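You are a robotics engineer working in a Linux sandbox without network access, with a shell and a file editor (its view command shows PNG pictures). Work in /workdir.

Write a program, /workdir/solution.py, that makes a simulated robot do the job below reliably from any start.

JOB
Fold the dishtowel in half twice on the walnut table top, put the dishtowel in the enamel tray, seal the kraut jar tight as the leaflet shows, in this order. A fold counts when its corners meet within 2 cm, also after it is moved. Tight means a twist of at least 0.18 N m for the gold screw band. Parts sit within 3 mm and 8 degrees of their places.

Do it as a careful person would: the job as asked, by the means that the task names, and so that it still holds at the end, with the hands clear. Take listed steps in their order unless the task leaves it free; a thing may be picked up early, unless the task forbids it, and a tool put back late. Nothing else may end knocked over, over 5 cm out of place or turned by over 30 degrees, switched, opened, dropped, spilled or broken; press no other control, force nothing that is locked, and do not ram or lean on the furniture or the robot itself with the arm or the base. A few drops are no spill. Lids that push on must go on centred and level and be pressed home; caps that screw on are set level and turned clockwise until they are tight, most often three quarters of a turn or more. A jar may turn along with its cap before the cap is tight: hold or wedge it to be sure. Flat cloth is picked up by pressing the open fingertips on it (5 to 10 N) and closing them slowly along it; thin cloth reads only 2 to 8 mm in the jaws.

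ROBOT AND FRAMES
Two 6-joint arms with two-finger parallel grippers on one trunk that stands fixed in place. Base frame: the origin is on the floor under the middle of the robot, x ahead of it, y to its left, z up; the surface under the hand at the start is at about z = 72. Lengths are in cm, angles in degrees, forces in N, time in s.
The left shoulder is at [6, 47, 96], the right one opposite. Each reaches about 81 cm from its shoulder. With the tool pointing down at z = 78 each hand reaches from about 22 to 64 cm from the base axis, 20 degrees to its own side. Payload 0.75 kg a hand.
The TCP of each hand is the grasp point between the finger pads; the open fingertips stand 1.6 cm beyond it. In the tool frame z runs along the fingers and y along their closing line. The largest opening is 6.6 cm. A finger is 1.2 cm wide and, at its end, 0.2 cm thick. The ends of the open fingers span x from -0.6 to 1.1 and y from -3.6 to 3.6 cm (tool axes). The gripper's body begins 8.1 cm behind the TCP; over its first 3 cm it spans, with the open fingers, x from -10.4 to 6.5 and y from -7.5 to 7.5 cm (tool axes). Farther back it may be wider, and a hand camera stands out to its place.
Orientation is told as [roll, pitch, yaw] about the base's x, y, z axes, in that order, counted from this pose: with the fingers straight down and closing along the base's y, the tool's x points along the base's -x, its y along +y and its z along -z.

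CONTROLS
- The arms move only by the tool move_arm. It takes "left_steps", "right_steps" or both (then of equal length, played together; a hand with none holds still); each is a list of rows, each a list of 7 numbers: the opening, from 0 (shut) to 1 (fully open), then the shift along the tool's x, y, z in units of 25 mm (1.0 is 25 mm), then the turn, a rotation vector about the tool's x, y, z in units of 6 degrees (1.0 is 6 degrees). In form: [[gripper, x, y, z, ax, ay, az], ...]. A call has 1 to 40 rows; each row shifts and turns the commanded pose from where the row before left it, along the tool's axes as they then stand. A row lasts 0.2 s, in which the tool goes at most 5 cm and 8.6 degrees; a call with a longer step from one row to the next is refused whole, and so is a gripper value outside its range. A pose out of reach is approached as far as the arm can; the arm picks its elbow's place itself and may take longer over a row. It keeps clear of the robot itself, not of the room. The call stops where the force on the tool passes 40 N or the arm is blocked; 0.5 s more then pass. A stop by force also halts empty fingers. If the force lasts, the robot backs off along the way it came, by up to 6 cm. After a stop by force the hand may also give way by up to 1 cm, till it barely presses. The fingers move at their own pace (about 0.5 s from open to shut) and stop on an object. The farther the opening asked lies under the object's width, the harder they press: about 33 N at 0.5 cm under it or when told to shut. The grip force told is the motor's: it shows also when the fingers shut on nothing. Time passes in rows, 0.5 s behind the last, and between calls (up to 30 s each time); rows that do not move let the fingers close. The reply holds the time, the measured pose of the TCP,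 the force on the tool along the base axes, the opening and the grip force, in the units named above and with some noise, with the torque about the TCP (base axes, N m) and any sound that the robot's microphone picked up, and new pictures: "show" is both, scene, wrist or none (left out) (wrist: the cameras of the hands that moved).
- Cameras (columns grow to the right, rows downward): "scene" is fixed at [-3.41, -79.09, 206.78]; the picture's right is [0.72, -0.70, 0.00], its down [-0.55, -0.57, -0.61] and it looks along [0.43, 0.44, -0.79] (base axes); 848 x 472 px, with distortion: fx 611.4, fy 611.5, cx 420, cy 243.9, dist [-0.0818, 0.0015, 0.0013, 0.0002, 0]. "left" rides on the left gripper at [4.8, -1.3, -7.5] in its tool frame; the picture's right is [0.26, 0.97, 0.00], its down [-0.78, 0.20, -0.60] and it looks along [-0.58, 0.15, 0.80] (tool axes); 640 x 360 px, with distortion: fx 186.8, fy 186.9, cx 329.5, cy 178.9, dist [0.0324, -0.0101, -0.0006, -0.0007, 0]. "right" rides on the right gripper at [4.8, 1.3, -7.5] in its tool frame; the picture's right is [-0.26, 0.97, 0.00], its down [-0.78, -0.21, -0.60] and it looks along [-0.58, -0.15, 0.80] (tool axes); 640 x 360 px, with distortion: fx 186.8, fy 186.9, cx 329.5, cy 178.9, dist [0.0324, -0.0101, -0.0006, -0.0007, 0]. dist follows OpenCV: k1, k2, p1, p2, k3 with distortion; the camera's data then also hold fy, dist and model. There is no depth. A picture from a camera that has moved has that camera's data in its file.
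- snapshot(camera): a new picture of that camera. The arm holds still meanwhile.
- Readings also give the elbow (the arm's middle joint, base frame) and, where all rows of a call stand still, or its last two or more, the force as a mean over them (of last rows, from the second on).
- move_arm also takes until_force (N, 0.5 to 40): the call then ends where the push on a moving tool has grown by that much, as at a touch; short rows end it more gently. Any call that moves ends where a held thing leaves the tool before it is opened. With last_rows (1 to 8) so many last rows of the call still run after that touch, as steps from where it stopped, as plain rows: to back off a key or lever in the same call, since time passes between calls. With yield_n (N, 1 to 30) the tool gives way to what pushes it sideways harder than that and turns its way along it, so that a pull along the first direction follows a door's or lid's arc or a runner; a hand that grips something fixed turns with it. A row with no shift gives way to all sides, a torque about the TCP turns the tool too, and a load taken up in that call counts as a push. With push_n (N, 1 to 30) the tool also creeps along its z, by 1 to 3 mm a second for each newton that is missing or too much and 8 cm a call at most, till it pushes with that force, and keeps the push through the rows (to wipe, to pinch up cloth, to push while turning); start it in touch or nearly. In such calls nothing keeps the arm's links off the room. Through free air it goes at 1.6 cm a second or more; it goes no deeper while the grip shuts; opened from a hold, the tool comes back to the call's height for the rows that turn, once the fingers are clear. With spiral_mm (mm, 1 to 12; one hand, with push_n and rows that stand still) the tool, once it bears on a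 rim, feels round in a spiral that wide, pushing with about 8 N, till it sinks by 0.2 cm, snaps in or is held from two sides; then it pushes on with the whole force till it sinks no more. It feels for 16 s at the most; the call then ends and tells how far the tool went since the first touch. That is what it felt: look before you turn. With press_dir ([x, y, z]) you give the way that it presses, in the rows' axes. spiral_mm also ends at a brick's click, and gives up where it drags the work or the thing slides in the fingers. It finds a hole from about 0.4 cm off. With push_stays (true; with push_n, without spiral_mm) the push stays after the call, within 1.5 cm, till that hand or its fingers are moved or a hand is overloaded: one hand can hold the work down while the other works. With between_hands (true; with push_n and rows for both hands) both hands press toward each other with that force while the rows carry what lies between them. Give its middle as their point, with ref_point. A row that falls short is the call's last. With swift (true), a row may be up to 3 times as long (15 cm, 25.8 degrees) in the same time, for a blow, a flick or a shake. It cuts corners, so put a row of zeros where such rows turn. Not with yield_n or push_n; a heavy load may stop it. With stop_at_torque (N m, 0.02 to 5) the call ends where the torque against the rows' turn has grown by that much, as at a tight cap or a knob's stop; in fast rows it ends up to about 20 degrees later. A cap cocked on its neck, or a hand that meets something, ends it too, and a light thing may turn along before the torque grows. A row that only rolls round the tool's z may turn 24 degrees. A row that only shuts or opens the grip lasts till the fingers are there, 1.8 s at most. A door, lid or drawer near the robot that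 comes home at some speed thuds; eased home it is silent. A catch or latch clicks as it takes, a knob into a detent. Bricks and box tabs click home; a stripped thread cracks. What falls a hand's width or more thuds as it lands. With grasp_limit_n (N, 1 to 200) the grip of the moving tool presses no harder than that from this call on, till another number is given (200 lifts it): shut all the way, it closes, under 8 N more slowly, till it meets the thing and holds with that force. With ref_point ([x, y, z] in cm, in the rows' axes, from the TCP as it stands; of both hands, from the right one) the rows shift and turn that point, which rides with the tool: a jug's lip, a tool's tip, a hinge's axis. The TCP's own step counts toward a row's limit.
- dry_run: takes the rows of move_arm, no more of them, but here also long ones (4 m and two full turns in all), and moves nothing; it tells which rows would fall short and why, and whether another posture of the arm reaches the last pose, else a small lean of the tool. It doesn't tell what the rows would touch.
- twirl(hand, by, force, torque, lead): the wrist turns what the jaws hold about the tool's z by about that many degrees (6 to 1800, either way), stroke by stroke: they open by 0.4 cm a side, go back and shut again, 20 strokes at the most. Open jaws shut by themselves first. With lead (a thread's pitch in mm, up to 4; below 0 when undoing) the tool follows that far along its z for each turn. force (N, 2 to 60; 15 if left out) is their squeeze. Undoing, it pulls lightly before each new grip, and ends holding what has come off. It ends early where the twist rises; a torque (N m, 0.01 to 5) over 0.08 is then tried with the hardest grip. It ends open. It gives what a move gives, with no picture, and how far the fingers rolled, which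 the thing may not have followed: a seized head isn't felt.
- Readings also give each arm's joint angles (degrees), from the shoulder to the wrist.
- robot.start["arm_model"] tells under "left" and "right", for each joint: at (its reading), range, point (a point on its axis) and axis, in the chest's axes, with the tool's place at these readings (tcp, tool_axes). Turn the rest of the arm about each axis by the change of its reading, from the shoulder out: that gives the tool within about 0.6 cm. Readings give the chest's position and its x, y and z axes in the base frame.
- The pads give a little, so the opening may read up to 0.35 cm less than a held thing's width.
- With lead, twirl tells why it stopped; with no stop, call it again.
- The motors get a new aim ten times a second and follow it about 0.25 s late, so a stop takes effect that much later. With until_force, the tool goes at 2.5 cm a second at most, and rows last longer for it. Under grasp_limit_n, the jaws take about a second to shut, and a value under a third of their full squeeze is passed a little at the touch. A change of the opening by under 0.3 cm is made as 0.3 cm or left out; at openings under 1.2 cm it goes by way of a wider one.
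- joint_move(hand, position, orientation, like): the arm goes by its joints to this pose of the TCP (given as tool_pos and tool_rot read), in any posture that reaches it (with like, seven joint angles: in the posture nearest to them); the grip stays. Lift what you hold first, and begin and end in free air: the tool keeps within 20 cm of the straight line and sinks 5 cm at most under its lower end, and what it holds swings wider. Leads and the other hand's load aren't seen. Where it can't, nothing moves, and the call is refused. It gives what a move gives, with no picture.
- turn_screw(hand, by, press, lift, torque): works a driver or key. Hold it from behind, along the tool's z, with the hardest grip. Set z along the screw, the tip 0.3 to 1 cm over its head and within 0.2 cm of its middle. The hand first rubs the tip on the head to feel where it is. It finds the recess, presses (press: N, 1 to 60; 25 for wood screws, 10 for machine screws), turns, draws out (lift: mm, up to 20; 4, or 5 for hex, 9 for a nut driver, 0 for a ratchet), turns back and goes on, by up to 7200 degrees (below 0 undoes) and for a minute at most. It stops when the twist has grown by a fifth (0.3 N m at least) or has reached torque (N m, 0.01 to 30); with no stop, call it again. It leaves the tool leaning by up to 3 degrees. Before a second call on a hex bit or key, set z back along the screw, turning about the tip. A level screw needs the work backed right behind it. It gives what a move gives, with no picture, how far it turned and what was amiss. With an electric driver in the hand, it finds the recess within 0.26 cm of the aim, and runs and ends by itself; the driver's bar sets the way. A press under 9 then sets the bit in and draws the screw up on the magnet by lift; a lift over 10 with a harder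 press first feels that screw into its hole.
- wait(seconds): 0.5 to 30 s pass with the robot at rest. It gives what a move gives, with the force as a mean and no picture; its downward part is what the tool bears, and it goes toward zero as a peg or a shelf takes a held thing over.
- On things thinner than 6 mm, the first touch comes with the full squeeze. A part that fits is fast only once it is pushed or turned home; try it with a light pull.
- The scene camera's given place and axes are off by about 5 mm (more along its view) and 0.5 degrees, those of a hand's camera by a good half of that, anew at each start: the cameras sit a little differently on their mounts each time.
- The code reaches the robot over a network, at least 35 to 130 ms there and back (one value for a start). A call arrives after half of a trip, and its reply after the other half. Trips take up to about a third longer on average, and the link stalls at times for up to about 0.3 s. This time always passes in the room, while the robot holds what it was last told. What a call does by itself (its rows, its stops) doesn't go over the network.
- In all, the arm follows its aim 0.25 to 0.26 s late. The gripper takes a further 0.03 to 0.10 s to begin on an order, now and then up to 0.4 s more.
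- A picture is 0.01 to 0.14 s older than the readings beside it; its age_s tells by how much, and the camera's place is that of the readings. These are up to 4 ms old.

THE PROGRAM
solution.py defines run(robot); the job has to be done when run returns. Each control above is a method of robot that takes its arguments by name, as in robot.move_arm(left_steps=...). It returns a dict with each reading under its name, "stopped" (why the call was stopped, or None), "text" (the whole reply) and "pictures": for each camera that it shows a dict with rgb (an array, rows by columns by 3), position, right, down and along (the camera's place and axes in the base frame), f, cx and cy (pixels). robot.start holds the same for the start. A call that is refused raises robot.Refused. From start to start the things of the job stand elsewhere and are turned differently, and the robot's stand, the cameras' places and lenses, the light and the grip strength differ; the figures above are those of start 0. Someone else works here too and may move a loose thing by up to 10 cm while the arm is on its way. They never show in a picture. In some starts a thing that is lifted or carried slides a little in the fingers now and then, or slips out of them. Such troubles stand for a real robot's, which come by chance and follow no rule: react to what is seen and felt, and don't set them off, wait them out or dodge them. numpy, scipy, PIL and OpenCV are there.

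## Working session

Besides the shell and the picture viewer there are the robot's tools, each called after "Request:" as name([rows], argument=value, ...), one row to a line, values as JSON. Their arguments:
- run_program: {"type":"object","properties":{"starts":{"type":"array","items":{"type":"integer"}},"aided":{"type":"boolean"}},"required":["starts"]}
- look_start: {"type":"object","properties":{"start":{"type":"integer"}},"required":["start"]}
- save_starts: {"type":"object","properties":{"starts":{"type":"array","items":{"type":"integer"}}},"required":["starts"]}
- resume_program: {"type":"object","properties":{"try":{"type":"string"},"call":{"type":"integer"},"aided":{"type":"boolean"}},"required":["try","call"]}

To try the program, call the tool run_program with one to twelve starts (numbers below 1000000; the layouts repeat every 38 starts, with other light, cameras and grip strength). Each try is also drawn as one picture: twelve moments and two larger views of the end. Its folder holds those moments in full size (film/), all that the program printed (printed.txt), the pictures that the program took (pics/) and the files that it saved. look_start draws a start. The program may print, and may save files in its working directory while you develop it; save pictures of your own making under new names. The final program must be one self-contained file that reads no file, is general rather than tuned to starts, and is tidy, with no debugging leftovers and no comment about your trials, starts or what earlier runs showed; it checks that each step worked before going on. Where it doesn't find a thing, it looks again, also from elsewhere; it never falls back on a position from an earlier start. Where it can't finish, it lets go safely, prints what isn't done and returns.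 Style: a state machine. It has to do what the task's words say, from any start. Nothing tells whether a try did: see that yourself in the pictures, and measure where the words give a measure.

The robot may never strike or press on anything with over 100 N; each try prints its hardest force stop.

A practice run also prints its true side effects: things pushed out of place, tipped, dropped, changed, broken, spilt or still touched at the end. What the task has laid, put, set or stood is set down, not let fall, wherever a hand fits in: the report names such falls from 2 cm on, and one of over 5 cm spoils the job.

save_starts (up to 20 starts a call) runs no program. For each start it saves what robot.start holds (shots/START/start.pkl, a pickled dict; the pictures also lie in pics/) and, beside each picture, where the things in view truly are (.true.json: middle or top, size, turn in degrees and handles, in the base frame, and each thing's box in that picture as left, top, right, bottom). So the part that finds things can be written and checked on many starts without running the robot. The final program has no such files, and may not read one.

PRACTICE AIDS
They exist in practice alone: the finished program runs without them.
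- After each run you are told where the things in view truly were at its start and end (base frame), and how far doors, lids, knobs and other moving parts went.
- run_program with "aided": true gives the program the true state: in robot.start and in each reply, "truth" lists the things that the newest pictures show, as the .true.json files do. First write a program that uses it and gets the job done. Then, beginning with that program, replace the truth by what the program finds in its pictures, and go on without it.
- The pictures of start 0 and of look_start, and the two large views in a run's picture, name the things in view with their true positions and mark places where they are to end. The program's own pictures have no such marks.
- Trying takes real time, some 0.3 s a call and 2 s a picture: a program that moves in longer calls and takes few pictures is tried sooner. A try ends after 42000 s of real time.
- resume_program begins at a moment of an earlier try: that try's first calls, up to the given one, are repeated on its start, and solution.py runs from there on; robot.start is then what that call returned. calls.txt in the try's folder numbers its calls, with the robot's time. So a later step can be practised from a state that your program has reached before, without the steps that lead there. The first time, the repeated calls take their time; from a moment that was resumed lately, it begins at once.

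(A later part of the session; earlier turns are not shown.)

```bash
cd /workdir; for s in 0 2 3 4 5 6 7 8 11 13 14 44; do echo "== $s"; grep -v -e '^  *File' -e '^    [a-z~^]' -e Traceback -e ' high ' -e ' laid ' -e '^ *[~^]' -e '^$' -e ' half ' -e '\] \[\[' -e '] yo' -e Trouble runs/028_start$s/log.txt | sed 's/ open .*//; s/strip \(\[[^]]*\]\).*/strip \1/' | cut -c1-175 | head -14; done
```

```text
== 0
[1 t0] (((0, 0.15, 0.6, 0.85, 1), (0, 25, 25, 8, 0)), 10, ('low', 'mid', 'flap'), 30, 1.5, 'C', 6) 29.5
[13 t39] wiped REL c0(+0.4,-0.8) c3(-0.4,+0.9) c2(-0.9,+2.2) c1(-3.9,+2.8) max 5.6 z [0.1, 0.1, 0.2, 0.3] top 75.4 m [44.6, 17.6]
[13 t39] bottom moved [ 0.1 -0.4  0. ] [-2.5  2.1  0. ] tip err [ 0.29 -0.16 -0.28]
[14 t42] low REL c0(+0.4,-0.8) c3(-0.3,+0.9) c2(-0.4,+1.6) c1(-5.6,+5.9) max 9.0 z [0.1, 0.1, 0.2, 0.1] top 75.2 m [42.6, 19.2]
[15 t46] mid REL c0(+0.3,-0.9) c3(-0.3,+0.9) c2(-0.6,-1.4) c1(-4.5,+2.9) max 6.1 z [0.1, 0.1, 0.3, 0.4] top 75.0 m [41.2, 19.5]
[16 t49] flap REL c0(+0.3,-0.9) c3(-0.3,+0.9) c2(-0.6,-1.3) c1(-4.2,+3.1) max 6.0 z [0.1, 0.1, 0.3, 0.3] top 75.1 m [40.8, 19.4]
[18 t52] released REL c0(+0.3,-0.9) c3(-0.3,+0.9) c2(-0.6,-1.3) c1(-4.2,+3.1) max 6.0 z [0.1, 0.1, 0.3, 0.3] top 75.4 m [40.8, 19.4]
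[21 t58]    SHORT left hand  row 5 (row 5: the arm would meet the robot's body; short by 2.2 cm and 4.0 degrees)
[21 t58]    SHORT right hand row 5 (row 5: the arm would meet the robot's body; short by 2.2 cm and 4.0 degrees)
== 2
[1 t0] (((0, 0.15, 0.45, 0.75, 0.9, 1), (0, 40, 65, 40, 22, 0)), 22, ('low', 'out', 'mid'), 22, 1.5, 'hang', 15) 24.5
[14 t41] wiped REL c0(+1.2,-0.3) c3(-1.2,+0.3) c2(-6.4,-3.4) c1(-1.5,+0.6) max 8.3 z [0.1, 0.2, 0.3, 0.2] top 75.2 m [46.9, 10.4]
[14 t41] bottom moved [-0.1  -0.35  0.  ] [-0.9  0.2  0. ] tip err [ 0.25 -0.3  -0.44]
[15 t44] low REL c0(+1.2,-0.2) c3(-1.2,+0.2) c2(-6.1,-4.2) c1(-0.5,-0.0) max 8.3 z [0.1, 0.2, 0.3, 0.3] top 75.2 m [47.4, 9.8]
[16 t47] out REL c0(+1.2,+0.0) c3(-1.1,+0.0) c2(-3.2,-6.9) c1(+3.0,-3.4) max 8.2 z [0.1, 0.2, 0.4, 0.1] top 75.3 m [49.7, 7.8]
[17 t51] mid REL c0(+1.2,-0.2) c3(-1.1,+0.2) c2(-3.7,-6.6) c1(+1.8,-6.2) max 8.1 z [0.1, 0.2, 0.3, 1.5] top 75.7 m [47.4, 10.0]
[19 t55] released REL c0(+1.2,-0.1) c3(-1.2,+0.2) c2(-3.3,-6.4) c1(+2.2,-5.4) max 7.7 z [0.1, 0.2, 0.3, 1.5] top 75.6 m [48.6, 9.3]
[22 t62]    SHORT right hand row 6 (row 6: the arm can't take that pose from this posture; short by 0.6 cm and 1.0 degrees)
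== 3
[1 t0] (((0, 0.12, 0.3, 0.55, 0.8, 1), (0, 22, 30, 10, 4, 0)), 10, ('out', 'mid', 'low'), 22, 1.5, 'drag', 7) 24.5
[6 t12]    STOP stopped in row 2 (left hand): the held thing left the tool; the commanded pose is now the measured one
[15 t40] wiped REL c0(+0.8,-0.3) c3(-0.8,+0.3) c2(+2.1,-1.1) c1(-1.5,+1.1) max 4.2 z [0.1, 0.3, 0.1, 0.4] top 76.6 m [46.6, 20.7]
[15 t40] bottom moved [-0.1 -0.2  0. ] [-1.45  1.    0.  ] tip err [ 0.21 -0.07  0.2 ]
[16 t43] out REL c0(+0.8,-0.1) c3(-0.8,+0.1) c2(+4.6,-6.4) c1(+1.4,-3.9) max 8.5 z [0.1, 0.3, 0.1, 0.1] top 76.6 m [47.2, 20.4]
[17 t47] mid REL c0(+0.8,-0.1) c3(-0.8,+0.1) c2(+4.7,-6.5) c1(+1.6,-4.0) max 8.6 z [0.1, 0.3, 0.2, 0.1] top 76.5 m [47.2, 20.4]
[18 t50] low REL c0(+0.8,-0.1) c3(-0.8,+0.2) c2(+4.6,-6.5) c1(+1.4,-3.9) max 8.5 z [0.1, 0.3, 0.6, 0.2] top 76.5 m [47.0, 20.6]
[20 t53] released REL c0(+0.8,-0.1) c3(-0.8,+0.2) c2(+4.6,-6.5) c1(+1.4,-3.8) max 8.5 z [0.1, 0.3, 0.1, 0.2] top 76.0 m [47.0, 20.6]
[26 t65] scooped REL c0(+0.8,-0.2) c3(-0.8,+0.2) c2(+4.8,-6.3) c1(+1.5,-3.6) max 8.5 z [0.1, 0.3, 0.1, 0.2] top 76.0 m [47.2, 20.4]
[27 t68] widths [0.85, 0.0]
[28 t70]    SHORT left hand  row 1 (row 1: the arm can't take that pose from this posture; short by 0.5 cm and 1.0 degrees)
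[29 t70]    SHORT left hand  row 1 (row 1: the arm can't take that pose from this posture; short by 2.6 cm and 2.0 degrees)
== 4
[1 t0] (((0, 0.1, 0.3, 0.6, 0.8, 1), (0, 35, 55, 25, 7, 0)), 10, ('low', 'flap', 'out'), 30, 1.5, 'drag', 9) 24.5
[14 t41] wiped REL c0(+1.3,-0.4) c3(-1.3,+0.4) c2(+1.4,-0.3) c1(-1.8,+2.3) max 4.1 z [0.1, 0.2, 0.3, 0.1] top 75.2 m [46.0, 14.2]
[14 t41] bottom moved [-0.1  -0.35  0.  ] [-1.7  1.   0. ] tip err [ 0.28 -0.01 -0.06]
[15 t45] low REL c0(+1.3,-0.4) c3(-1.4,+0.4) c2(+1.6,-0.5) c1(-1.9,+2.4) max 4.4 z [0.1, 0.2, 0.2, 0.1] top 75.3 m [45.8, 14.6]
[16 t47] flap REL c0(+1.3,-0.4) c3(-1.3,+0.4) c2(+2.0,-2.4) c1(-0.8,+0.9) max 4.3 z [0.1, 0.2, 0.1, 0.3] top 75.8 m [45.6, 14.6]
[17 t50] out REL c0(+1.3,+0.0) c3(-1.3,+0.0) c2(+5.0,-5.5) c1(+2.1,-2.6) max 8.4 z [0.1, 0.2, 0.1, 0.1] top 75.2 m [49.6, 11.8]
[19 t53] released REL c0(+1.3,+0.0) c3(-1.3,-0.1) c2(+5.0,-5.5) c1(+2.1,-2.6) max 8.4 z [0.1, 0.2, 0.1, 0.1] top 75.2 m [49.7, 11.8]
[24 t64] scooped REL c0(+1.3,+0.1) c3(-1.3,-0.1) c2(+5.5,-5.0) c1(+2.3,-2.4) max 8.4 z [0.1, 0.2, 0.1, 0.1] top 75.6 m [50.9, 10.9]
[25 t67] widths [0.34, 0.0]
[26 t69]    SHORT right hand row 2 (row 2: the arm can't take that pose from this posture; short by 0.5 cm and 4.0 degrees)
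[29 t78] relaid REL c0(+1.2,+0.0) c3(-1.2,-0.0) c2(+4.7,-6.6) c1(+1.5,-5.1) max 8.9 z [0.1, 0.2, 0.1, 0.3] top 77.5 m [49.2, 11.4]
[31 t82] released REL c0(+1.2,+0.1) c3(-1.2,-0.1) c2(+4.7,-6.5) c1(+1.7,-5.0) max 8.7 z [0.1, 0.2, 0.1, 0.2] top 77.4 m [49.3, 11.4]
[35 t96] staged REL c0(-0.0,+1.2) c3(+0.0,-1.2) c2(+6.5,+4.7) c1(+5.0,+1.7) max 8.8 z [0.1, 0.2, 0.1, 0.2] top 77.4 m [49.2, 11.4]
== 5
[1 t0] (((0, 0.12, 0.3, 0.55, 0.8, 1), (0, 22, 30, 10, 4, 0)), 22, ('flap', 'mid', 'low'), 30, 1.5, 'hang', 13) 24.5
[14 t40] wiped REL c0(+0.4,-0.5) c3(-0.3,+0.4) c2(-0.9,+4.9) c1(-3.8,+6.8) max 8.3 z [0.1, 0.2, 0.1, 0.2] top 76.5 m [40.0, 20.2]
[14 t40] bottom moved [-0.1  -0.25  0.  ] [-8.2  4.9  0. ] tip err [ 0.04 -0.22 -0.31]
[15 t43] flap REL c0(+0.4,-0.5) c3(-0.3,+0.5) c2(-0.8,+3.2) c1(-3.5,+6.3) max 7.8 z [0.1, 0.3, 0.1, 0.1] top 76.2 m [39.2, 20.2]
[16 t47] mid REL c0(+0.3,-0.5) c3(-0.4,+0.5) c2(-1.5,+1.7) c1(-4.2,+4.4) max 6.7 z [0.1, 0.2, 0.4, 0.4] top 77.5 m [37.4, 21.0]
[17 t50] low REL c0(+0.2,-0.5) c3(-0.2,+0.5) c2(-1.2,+1.9) c1(-4.4,+5.0) max 7.2 z [0.1, 0.3, 0.4, 0.5] top 76.6 m [34.1, 22.0]
[19 t53] released REL c0(+0.2,-0.5) c3(-0.2,+0.5) c2(-1.2,+1.9) c1(-4.3,+4.9) max 7.1 z [0.1, 0.2, 0.5, 0.5] top 76.4 m [34.1, 22.0]
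[22 t59]    SHORT left hand  row 1 (row 1: the arm would meet the robot's body; short by 1.2 cm and 3.0 degrees)
[22 t59]    SHORT right hand row 1 (row 1: the arm would meet the robot's body; short by 3.5 cm and 5.0 degrees)
== 6
[1 t0] (((0, 0.15, 0.6, 0.85, 1), (0, 25, 25, 8, 0)), 22, ('flap', 'out', 'mid'), 22, 2.0, 'drag', 5.5) 24.5
[14 t40] wiped REL c0(+0.5,-0.8) c3(-0.5,+0.8) c2(+0.0,+1.7) c1(-3.4,+1.9) max 4.8 z [0.1, 0.1, 0.1, 0.5] top 76.0 m [44.0, 16.7]
[14 t40] bottom moved [ 0.   -0.25  0.  ] [-3.5   2.75  0.  ] tip err [0.48 0.01 0.69]
[15 t43] flap REL c0(+0.4,-0.9) c3(-0.5,+0.9) c2(+0.2,-0.6) c1(-2.7,+0.4) max 3.4 z [0.1, 0.2, 0.4, 0.7] top 75.3 m [43.4, 16.8]
[16 t46] out REL c0(+0.4,-0.5) c3(-0.5,+0.6) c2(+1.4,-3.1) c1(-1.2,-2.2) max 4.2 z [0.1, 0.2, 0.1, 0.6] top 75.5 m [45.0, 16.0]
[17 t50] mid REL c0(+0.3,-0.5) c3(-0.4,+0.6) c2(+0.8,-4.2) c1(-2.2,-3.1) max 4.9 z [0.1, 0.2, 0.1, 0.6] top 75.4 m [43.0, 16.8]
[19 t54] released REL c0(+0.3,-0.5) c3(-0.4,+0.6) c2(+0.8,-4.2) c1(-2.2,-3.1) max 4.9 z [0.1, 0.2, 0.1, 0.6] top 75.6 m [43.0, 16.8]
[25 t65]    STOP stopped in row 6 (left hand): the force on the tool passed its limit at 45 N (the readings are from after the stop); the commanded pose is now the mea
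[25 t65] scooped REL c0(+0.3,-0.5) c3(-0.4,+0.6) c2(+0.8,-4.2) c1(-2.2,-3.1) max 4.9 z [0.1, 0.2, 0.1, 0.6] top 75.7 m [43.0, 16.8]
[26 t69] widths [0.0, 0.0]
[30 t81] relaid REL c0(+0.4,-0.6) c3(-0.4,+0.5) c2(+0.8,-4.2) c1(-2.2,-3.2) max 4.9 z [0.1, 0.2, 0.1, 0.7] top 75.5 m [43.0, 16.9]
[32 t84] released REL c0(+0.3,-0.6) c3(-0.3,+0.5) c2(+0.5,-4.4) c1(-2.4,-3.1) max 5.0 z [0.1, 0.2, 0.1, 0.6] top 75.7 m [41.0, 17.7]
[36 t98] staged REL c0(+0.7,-0.2) c3(-0.7,+0.2) c2(+3.1,-2.8) c1(+0.2,-3.9) max 4.9 z [0.1, 0.2, 0.1, 0.6] top 75.9 m [33.0, -2.6]
[39 t108] scooped REL c0(+0.6,-0.2) c3(-0.6,+0.2) c2(+2.9,-3.1) c1(-0.1,-3.8) max 4.9 z [0.1, 0.2, 0.1, 0.6] top 75.4 m [32.4, -0.4]
== 7
[1 t0] (((0, 0.15, 0.4, 0.75, 1), (0, 30, 45, 20, 0)), 10, ('flap', 'low', 'out'), 22, 2.0, 'C', 8) 24.5
[14 t41] wiped REL c0(+0.6,-0.4) c3(-0.7,+0.5) c2(-0.5,+0.9) c1(-3.2,+2.4) max 4.8 z [0.1, 0.3, 0.4, 0.5] top 76.6 m [45.6, 20.4]
[14 t41] bottom moved [-0.1 -0.2  0. ] [-2.15  2.45  0.  ] tip err [ 0.28 -0.25 -0.34]
[15 t43] flap REL c0(+0.6,-0.5) c3(-0.6,+0.5) c2(-0.2,-1.1) c1(-2.9,+2.0) max 4.3 z [0.1, 0.2, 0.4, 0.2] top 76.7 m [44.3, 20.8]
[16 t46] low REL c0(+0.6,-0.5) c3(-0.6,+0.5) c2(-0.3,-0.8) c1(-4.9,+5.6) max 8.2 z [0.1, 0.2, 0.4, 0.1] top 76.4 m [42.5, 22.0]
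[17 t49] out REL c0(+0.6,-0.5) c3(-0.6,+0.4) c2(+0.3,-1.8) c1(-2.4,+0.7) max 3.7 z [0.1, 0.2, 0.2, 0.5] top 76.5 m [44.7, 22.0]
[19 t53] released REL c0(+0.6,-0.5) c3(-0.7,+0.5) c2(+0.3,-1.8) c1(-2.5,+1.0) max 4.0 z [0.1, 0.2, 0.2, 0.5] top 76.4 m [44.7, 22.0]
[22 t60]    SHORT left hand  row 6 (row 6: the arm can't take that pose from this posture; short by 1.9 cm and 3.0 degrees)
== 8
[1 t0] (((0, 0.1, 0.3, 0.6, 0.8, 1), (0, 35, 55, 25, 7, 0)), 22, ('mid', 'flap', 'low'), 22, 2.0, 'hang', 10) 24.5
[14 t40] wiped REL c0(+0.5,-0.6) c3(-0.5,+0.5) c2(-8.9,+4.2) c1(-6.1,+6.8) max 10.6 z [0.1, 0.2, 0.2, 0.5] top 76.1 m [40.7, 14.2]
[14 t40] bottom moved [ 0.  -0.5  0. ] [-6.35  4.6  -0.  ] tip err [ 0.43 -0.11 -0.07]
[15 t45] mid REL c0(+0.5,-0.5) c3(-0.4,+0.6) c2(-8.5,+4.3) c1(-6.3,+6.2) max 10.2 z [0.1, 0.2, 0.4, 1.2] top 76.2 m [39.3, 14.6]
[16 t47] flap REL c0(+0.5,-0.5) c3(-0.4,+0.6) c2(-8.4,+4.3) c1(-6.0,+6.7) max 10.1 z [0.1, 0.2, 0.5, 0.5] top 76.2 m [38.8, 14.4]
[17 t51] low REL c0(+0.5,-0.6) c3(-0.4,+0.6) c2(-9.9,+7.0) c1(-7.4,+9.3) max 12.9 z [0.1, 0.2, 0.1, 1.2] top 76.0 m [38.6, 15.0]
[19 t54] released REL c0(+0.5,-0.6) c3(-0.4,+0.6) c2(-10.0,+7.1) c1(-7.4,+9.4) max 13.0 z [0.1, 0.2, 0.1, 1.0] top 75.9 m [38.6, 15.0]
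[22 t60]    SHORT left hand  row 4 (row 4: the arm would meet the robot's body; short by 2.6 cm and 4.0 degrees)
[22 t60]    SHORT right hand row 4 (row 4: the arm would meet the robot's body; short by 2.4 cm and 4.0 degrees)
== 11
[1 t0] (((0, 0.15, 0.4, 0.75, 1), (0, 30, 45, 20, 0)), 10, ('low', 'mid', 'out'), 30, 2.2, 'hang', 10) 19.5
[13 t39] wiped REL c0(+0.6,-0.5) c3(-0.6,+0.6) c2(+0.1,+0.1) c1(-3.9,+2.2) max 5.3 z [0.1, 0.2, 0.4, 0.4] top 75.4 m [45.8, 15.8]
[13 t39] bottom moved [-0.1  -0.35  0.  ] [-1.85  2.    0.  ] tip err [ 0.32 -0.3  -0.3 ]
[14 t43] low REL c0(+0.3,-0.4) c3(-0.3,+0.5) c2(+0.3,-0.1) c1(-4.0,+2.1) max 5.0 z [0.1, 0.2, 0.4, 0.4] top 75.2 m [44.8, 16.7]
[15 t47] mid REL c0(+0.4,-0.4) c3(-0.4,+0.5) c2(-0.3,-3.3) c1(-4.1,-0.5) max 4.7 z [0.1, 0.1, 0.3, 0.6] top 75.3 m [42.6, 17.5]
[16 t50] out REL c0(+0.4,-0.3) c3(-0.4,+0.4) c2(-0.8,-0.9) c1(-4.8,+3.1) max 6.2 z [0.1, 0.2, 0.4, 0.1] top 75.5 m [41.6, 17.8]
[18 t54] released REL c0(+0.4,-0.3) c3(-0.4,+0.4) c2(-0.8,-0.8) c1(-4.8,+3.1) max 6.2 z [0.1, 0.2, 0.4, 0.1] top 75.3 m [41.6, 17.8]
[21 t60]    SHORT left hand  row 5 (row 5: the arm would meet the robot's body; short by 2.2 cm and 4.0 degrees)
[21 t60]    SHORT right hand row 5 (row 5: the arm would meet the robot's body; short by 1.6 cm and 3.0 degrees)
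== 13
[1 t0] (((0, 0.15, 0.4, 0.75, 1), (0, 30, 45, 20, 0)), 22, ('out', 'low', 'mid'), 30, 2.2, 'drag', 7) 19.5
[13 t40] wiped REL c0(+0.7,-0.6) c3(-0.7,+0.6) c2(+0.0,-0.5) c1(-3.1,+1.2) max 4.3 z [0.1, 0.2, 0.4, 0.6] top 77.5 m [45.8, 15.7]
[13 t40] bottom moved [ 0.  -0.3  0. ] [-1.55  1.55  0.  ] tip err [ 0.36 -0.26 -0.22]
[14 t43] out REL c0(+0.7,-0.3) c3(-0.7,+0.3) c2(+2.3,-5.4) c1(-0.3,-2.7) max 6.4 z [0.1, 0.2, 0.1, 0.4] top 76.3 m [49.1, 14.6]
[15 t46] low REL c0(+0.4,-0.2) c3(-0.4,+0.2) c2(+1.6,-6.2) c1(-1.4,-2.8) max 6.9 z [0.1, 0.2, 1.9, 0.5] top 76.8 m [45.7, 17.8]
[16 t51] mid REL c0(+0.4,-0.1) c3(-0.4,+0.1) c2(+1.4,-6.8) c1(-1.6,-4.6) max 7.2 z [0.2, 0.3, 1.2, 0.6] top 76.2 m [44.3, 18.2]
[18 t59] released REL c0(+0.4,-0.1) c3(-0.4,+0.1) c2(+1.4,-6.8) c1(-1.6,-4.5) max 7.2 z [0.2, 0.2, 1.2, 0.6] top 76.3 m [44.2, 18.2]
[23 t69] scooped REL c0(+0.3,-0.1) c3(-0.3,+0.1) c2(+0.9,-6.9) c1(-2.0,-4.4) max 7.1 z [0.4, 0.4, 1.1, 0.6] top 76.4 m [44.0, 18.9]
[24 t73] widths [0.15, 0.0]
[28 t85] relaid REL c0(+0.3,-0.2) c3(-0.4,+0.1) c2(-3.4,-6.0) c1(-8.0,+3.6) max 10.6 z [0.4, 0.3, 0.4, 0.2] top 77.8 m [44.0, 19.0]
[30 t88] released REL c0(+0.3,-0.2) c3(-0.4,+0.1) c2(-3.8,-5.7) c1(-8.0,+3.6) max 10.2 z [0.4, 0.4, 0.4, 0.1] top 77.5 m [44.0, 19.0]
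[34 t101] staged REL c0(+0.6,-0.2) c3(-0.6,+0.2) c2(-5.0,-4.9) c1(-10.3,+3.9) max 11.7 z [0.1, 0.2, 0.3, 0.3] top 76.8 m [40.2, -7.6]
[37 t111] scooped REL c0(+0.6,-0.2) c3(-0.6,+0.2) c2(-4.9,-4.9) c1(-10.3,+3.8) max 11.7 z [0.1, 0.2, 0.3, 0.3] top 76.8 m [40.2, -7.6]
[38 t114] widths [0.25]
== 14
[1 t0] (((0, 0.15, 0.45, 0.75, 0.9, 1), (0, 40, 65, 40, 22, 0)), 10, ('mid', 'low', 'flap'), 30, 2.2, 'C', 5) 24.5
[5 t12]    STOP stopped in row 3 (left hand): the held thing left the tool; the commanded pose is now the measured one
[14 t36] wiped REL c0(+1.2,-1.8) c3(-1.1,+1.9) c2(+2.4,-0.6) c1(-8.1,+0.4) max 10.6 z [0.1, 0.1, 0.2, 0.5] top 75.9 m [46.6, 19.2]
[14 t36] bottom moved [ 0.1 -0.4  0. ] [ 0.1 -0.4  0. ] tip err [ 0.37 -0.22  0.19]
[15 t41] mid REL c0(+1.1,-1.9) c3(-1.1,+1.9) c2(+2.5,-1.4) c1(-6.5,-0.3) max 9.1 z [0.1, 0.1, 0.1, 0.5] top 76.6 m [46.4, 19.2]
[16 t44] low REL c0(+1.1,-1.9) c3(-1.1,+1.9) c2(+2.5,-1.4) c1(-7.6,+0.3) max 10.2 z [0.1, 0.1, 0.1, 0.5] top 76.0 m [46.3, 19.3]
[17 t46] flap REL c0(+1.1,-1.9) c3(-1.1,+1.9) c2(+2.9,-2.6) c1(-6.0,-1.0) max 9.1 z [0.1, 0.1, 0.1, 0.5] top 75.9 m [46.2, 19.3]
[19 t50] released REL c0(+1.1,-1.9) c3(-1.1,+1.9) c2(+2.9,-2.6) c1(-6.0,-1.0) max 9.1 z [0.1, 0.1, 0.1, 0.5] top 75.7 m [46.2, 19.3]
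[24 t61] scooped REL c0(+1.1,-1.9) c3(-1.1,+1.9) c2(+2.9,-2.6) c1(-6.0,-0.9) max 9.1 z [0.1, 0.1, 0.1, 0.5] top 75.9 m [46.2, 19.3]
[25 t64] widths [0.25, 0.25]
[26 t65]    SHORT left hand  row 3 (row 3: the arm can't take that pose from this posture; short by 0.4 cm and 4.0 degrees)
[29 t75] relaid REL c0(-2.1,-1.3) c3(+2.1,+1.3) c2(+16.5,+0.3) c1(+12.6,+1.0) max 18.7 z [0.1, 0.1, 0.1, 0.3] top 78.3 m [45.2, 3.1]
[31 t88] released REL c0(-2.1,-1.3) c3(+2.1,+1.3) c2(+16.5,+0.4) c1(+12.6,+1.1) max 18.7 z [0.1, 0.1, 0.1, 0.3] top 78.5 m [45.2, 3.1]
[35 t101] staged REL c0(+0.2,-2.5) c3(-0.2,+2.5) c2(+6.9,+15.0) c1(+4.5,+11.8) max 18.7 z [0.1, 0.1, 0.1, 0.3] top 78.5 m [45.2, 3.1]
== 44
[15 t31] (((0, 0.15, 0.6, 0.85, 1), (0, 25, 25, 8, 0)), 10, ('mid', 'out', 'low'), 30, 2.0, 'hang', 17) 24.5
[28 t101] wiped REL c0(+1.2,-1.2) c3(-1.2,+1.2) c2(+0.1,+0.6) c1(-4.7,+2.6) max 7.1 z [0.1, 0.1, 0.3, 0.4] top 75.4 m [45.2, 16.6]
[28 t101] bottom moved [ 0.25 -0.25  0.  ] [-1.5   1.35  0.  ] tip err [ 0.26 -0.09  0.3 ]
[29 t106] mid REL c0(+1.1,-1.3) c3(-1.2,+1.3) c2(-0.3,-1.2) c1(-4.2,+1.0) max 5.8 z [0.1, 0.1, 0.3, 0.5] top 75.1 m [44.3, 17.0]
[30 t108] out REL c0(+0.7,-0.7) c3(-0.7,+0.7) c2(+1.0,-3.8) c1(-3.2,+1.0) max 6.4 z [0.1, 0.1, 0.1, 0.4] top 75.3 m [41.9, 17.8]
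[31 t111] low REL c0(+0.8,-0.6) c3(-0.8,+0.7) c2(+1.1,-3.8) c1(-3.2,+0.2) max 6.0 z [0.1, 0.1, 0.1, 0.5] top 75.3 m [42.6, 17.6]
[33 t114] released REL c0(+0.8,-0.6) c3(-0.8,+0.7) c2(+1.1,-3.8) c1(-3.2,+0.2) max 6.0 z [0.1, 0.1, 0.1, 0.5] top 75.4 m [42.6, 17.6]
[36 t120]    SHORT right hand row 5 (row 5: the arm would meet the robot's body; short by 1.0 cm and 2.0 degrees)
```

```bash
cd /workdir; ls; wc -l src/*.py dev/*.py; cat mk.sh; ls runs | tail -30
```

```text
dev
mk.sh
ov.py
ov.txt
ov2.py
pics
runs
shots
solution.py
src
start0
v
   312 src/a_base.py
   270 src/b_view.py
   110 src/c_rig.py
   212 src/d_body.py
   131 src/e_scene.py
   260 src/f_hand.py
   263 src/g_seal.py
    18 dev/a3.py
    72 dev/cl.py
   137 dev/cl2.py
    75 dev/cl3.py
    55 dev/cl4.py
    59 dev/cl5.py
    78 dev/cl6.py
    13 dev/cm.py
    12 dev/col.py
    43 dev/data.py
    16 dev/e1.py
    26 dev/e2.py
    30 dev/e3.py
    28 dev/e4.py
    40 dev/e5.py
    16 dev/e6.py
    15 dev/fing.py
    26 dev/fr.py
    16 dev/fr2.py
    10 dev/fr3.py
    89 dev/geo.py
    57 dev/harness.py
    15 dev/j1.py
    10 dev/j2.py
     8 dev/k2.py
    22 dev/kin.py
    21 dev/kv.py
    14 dev/lay.py
    17 dev/loc0.py
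     5 dev/m1.py
    77 dev/mock.py
    36 dev/mockc.py
    32 dev/mockd.py
    14 dev/mont.py
    17 dev/ortho.py
    11 dev/ortho2.py
    11 dev/ovl.py
    17 dev/pl.py
     6 dev/recal.py
    29 dev/reg.py
    79 dev/sfm.py
     4 dev/src.py
     9 dev/t.py
    14 dev/tcal.py
    18 dev/tcal2.py
    48 dev/vis0.py
    11 dev/x1.py
    10 dev/x10.py
    11 dev/x11.py
    11 dev/x12.py
    16 dev/x2.py
    21 dev/x3.py
    19 dev/x4.py
    24 dev/x5.py
    29 dev/x6.py
    19 dev/x7.py
     9 dev/x8.py
    10 dev/x9.py
    71 dev/xlib.py
    15 dev/y1.py
    35 dev/z1.py
  3334 total
#!/bin/sh
# usage: mk.sh DEVFILE...
cd /workdir; (cat src/[a-y]_*.py; cat dev/harness.py; for f in "$@"; do cat dev/$f.py; done) > solution.py; python -c "import solution"
026_start3
026_start4
026_start5
026_start6
026_start7
026_start8
027_start0
027_start11
027_start13
027_start14
027_start15
027_start2
027_start3
027_start4
027_start5
027_start6
027_start7
027_start8
028_start0
028_start11
028_start13
028_start14
028_start2
028_start3
028_start4
028_start44
028_start5
028_start6
028_start7
028_start8
```

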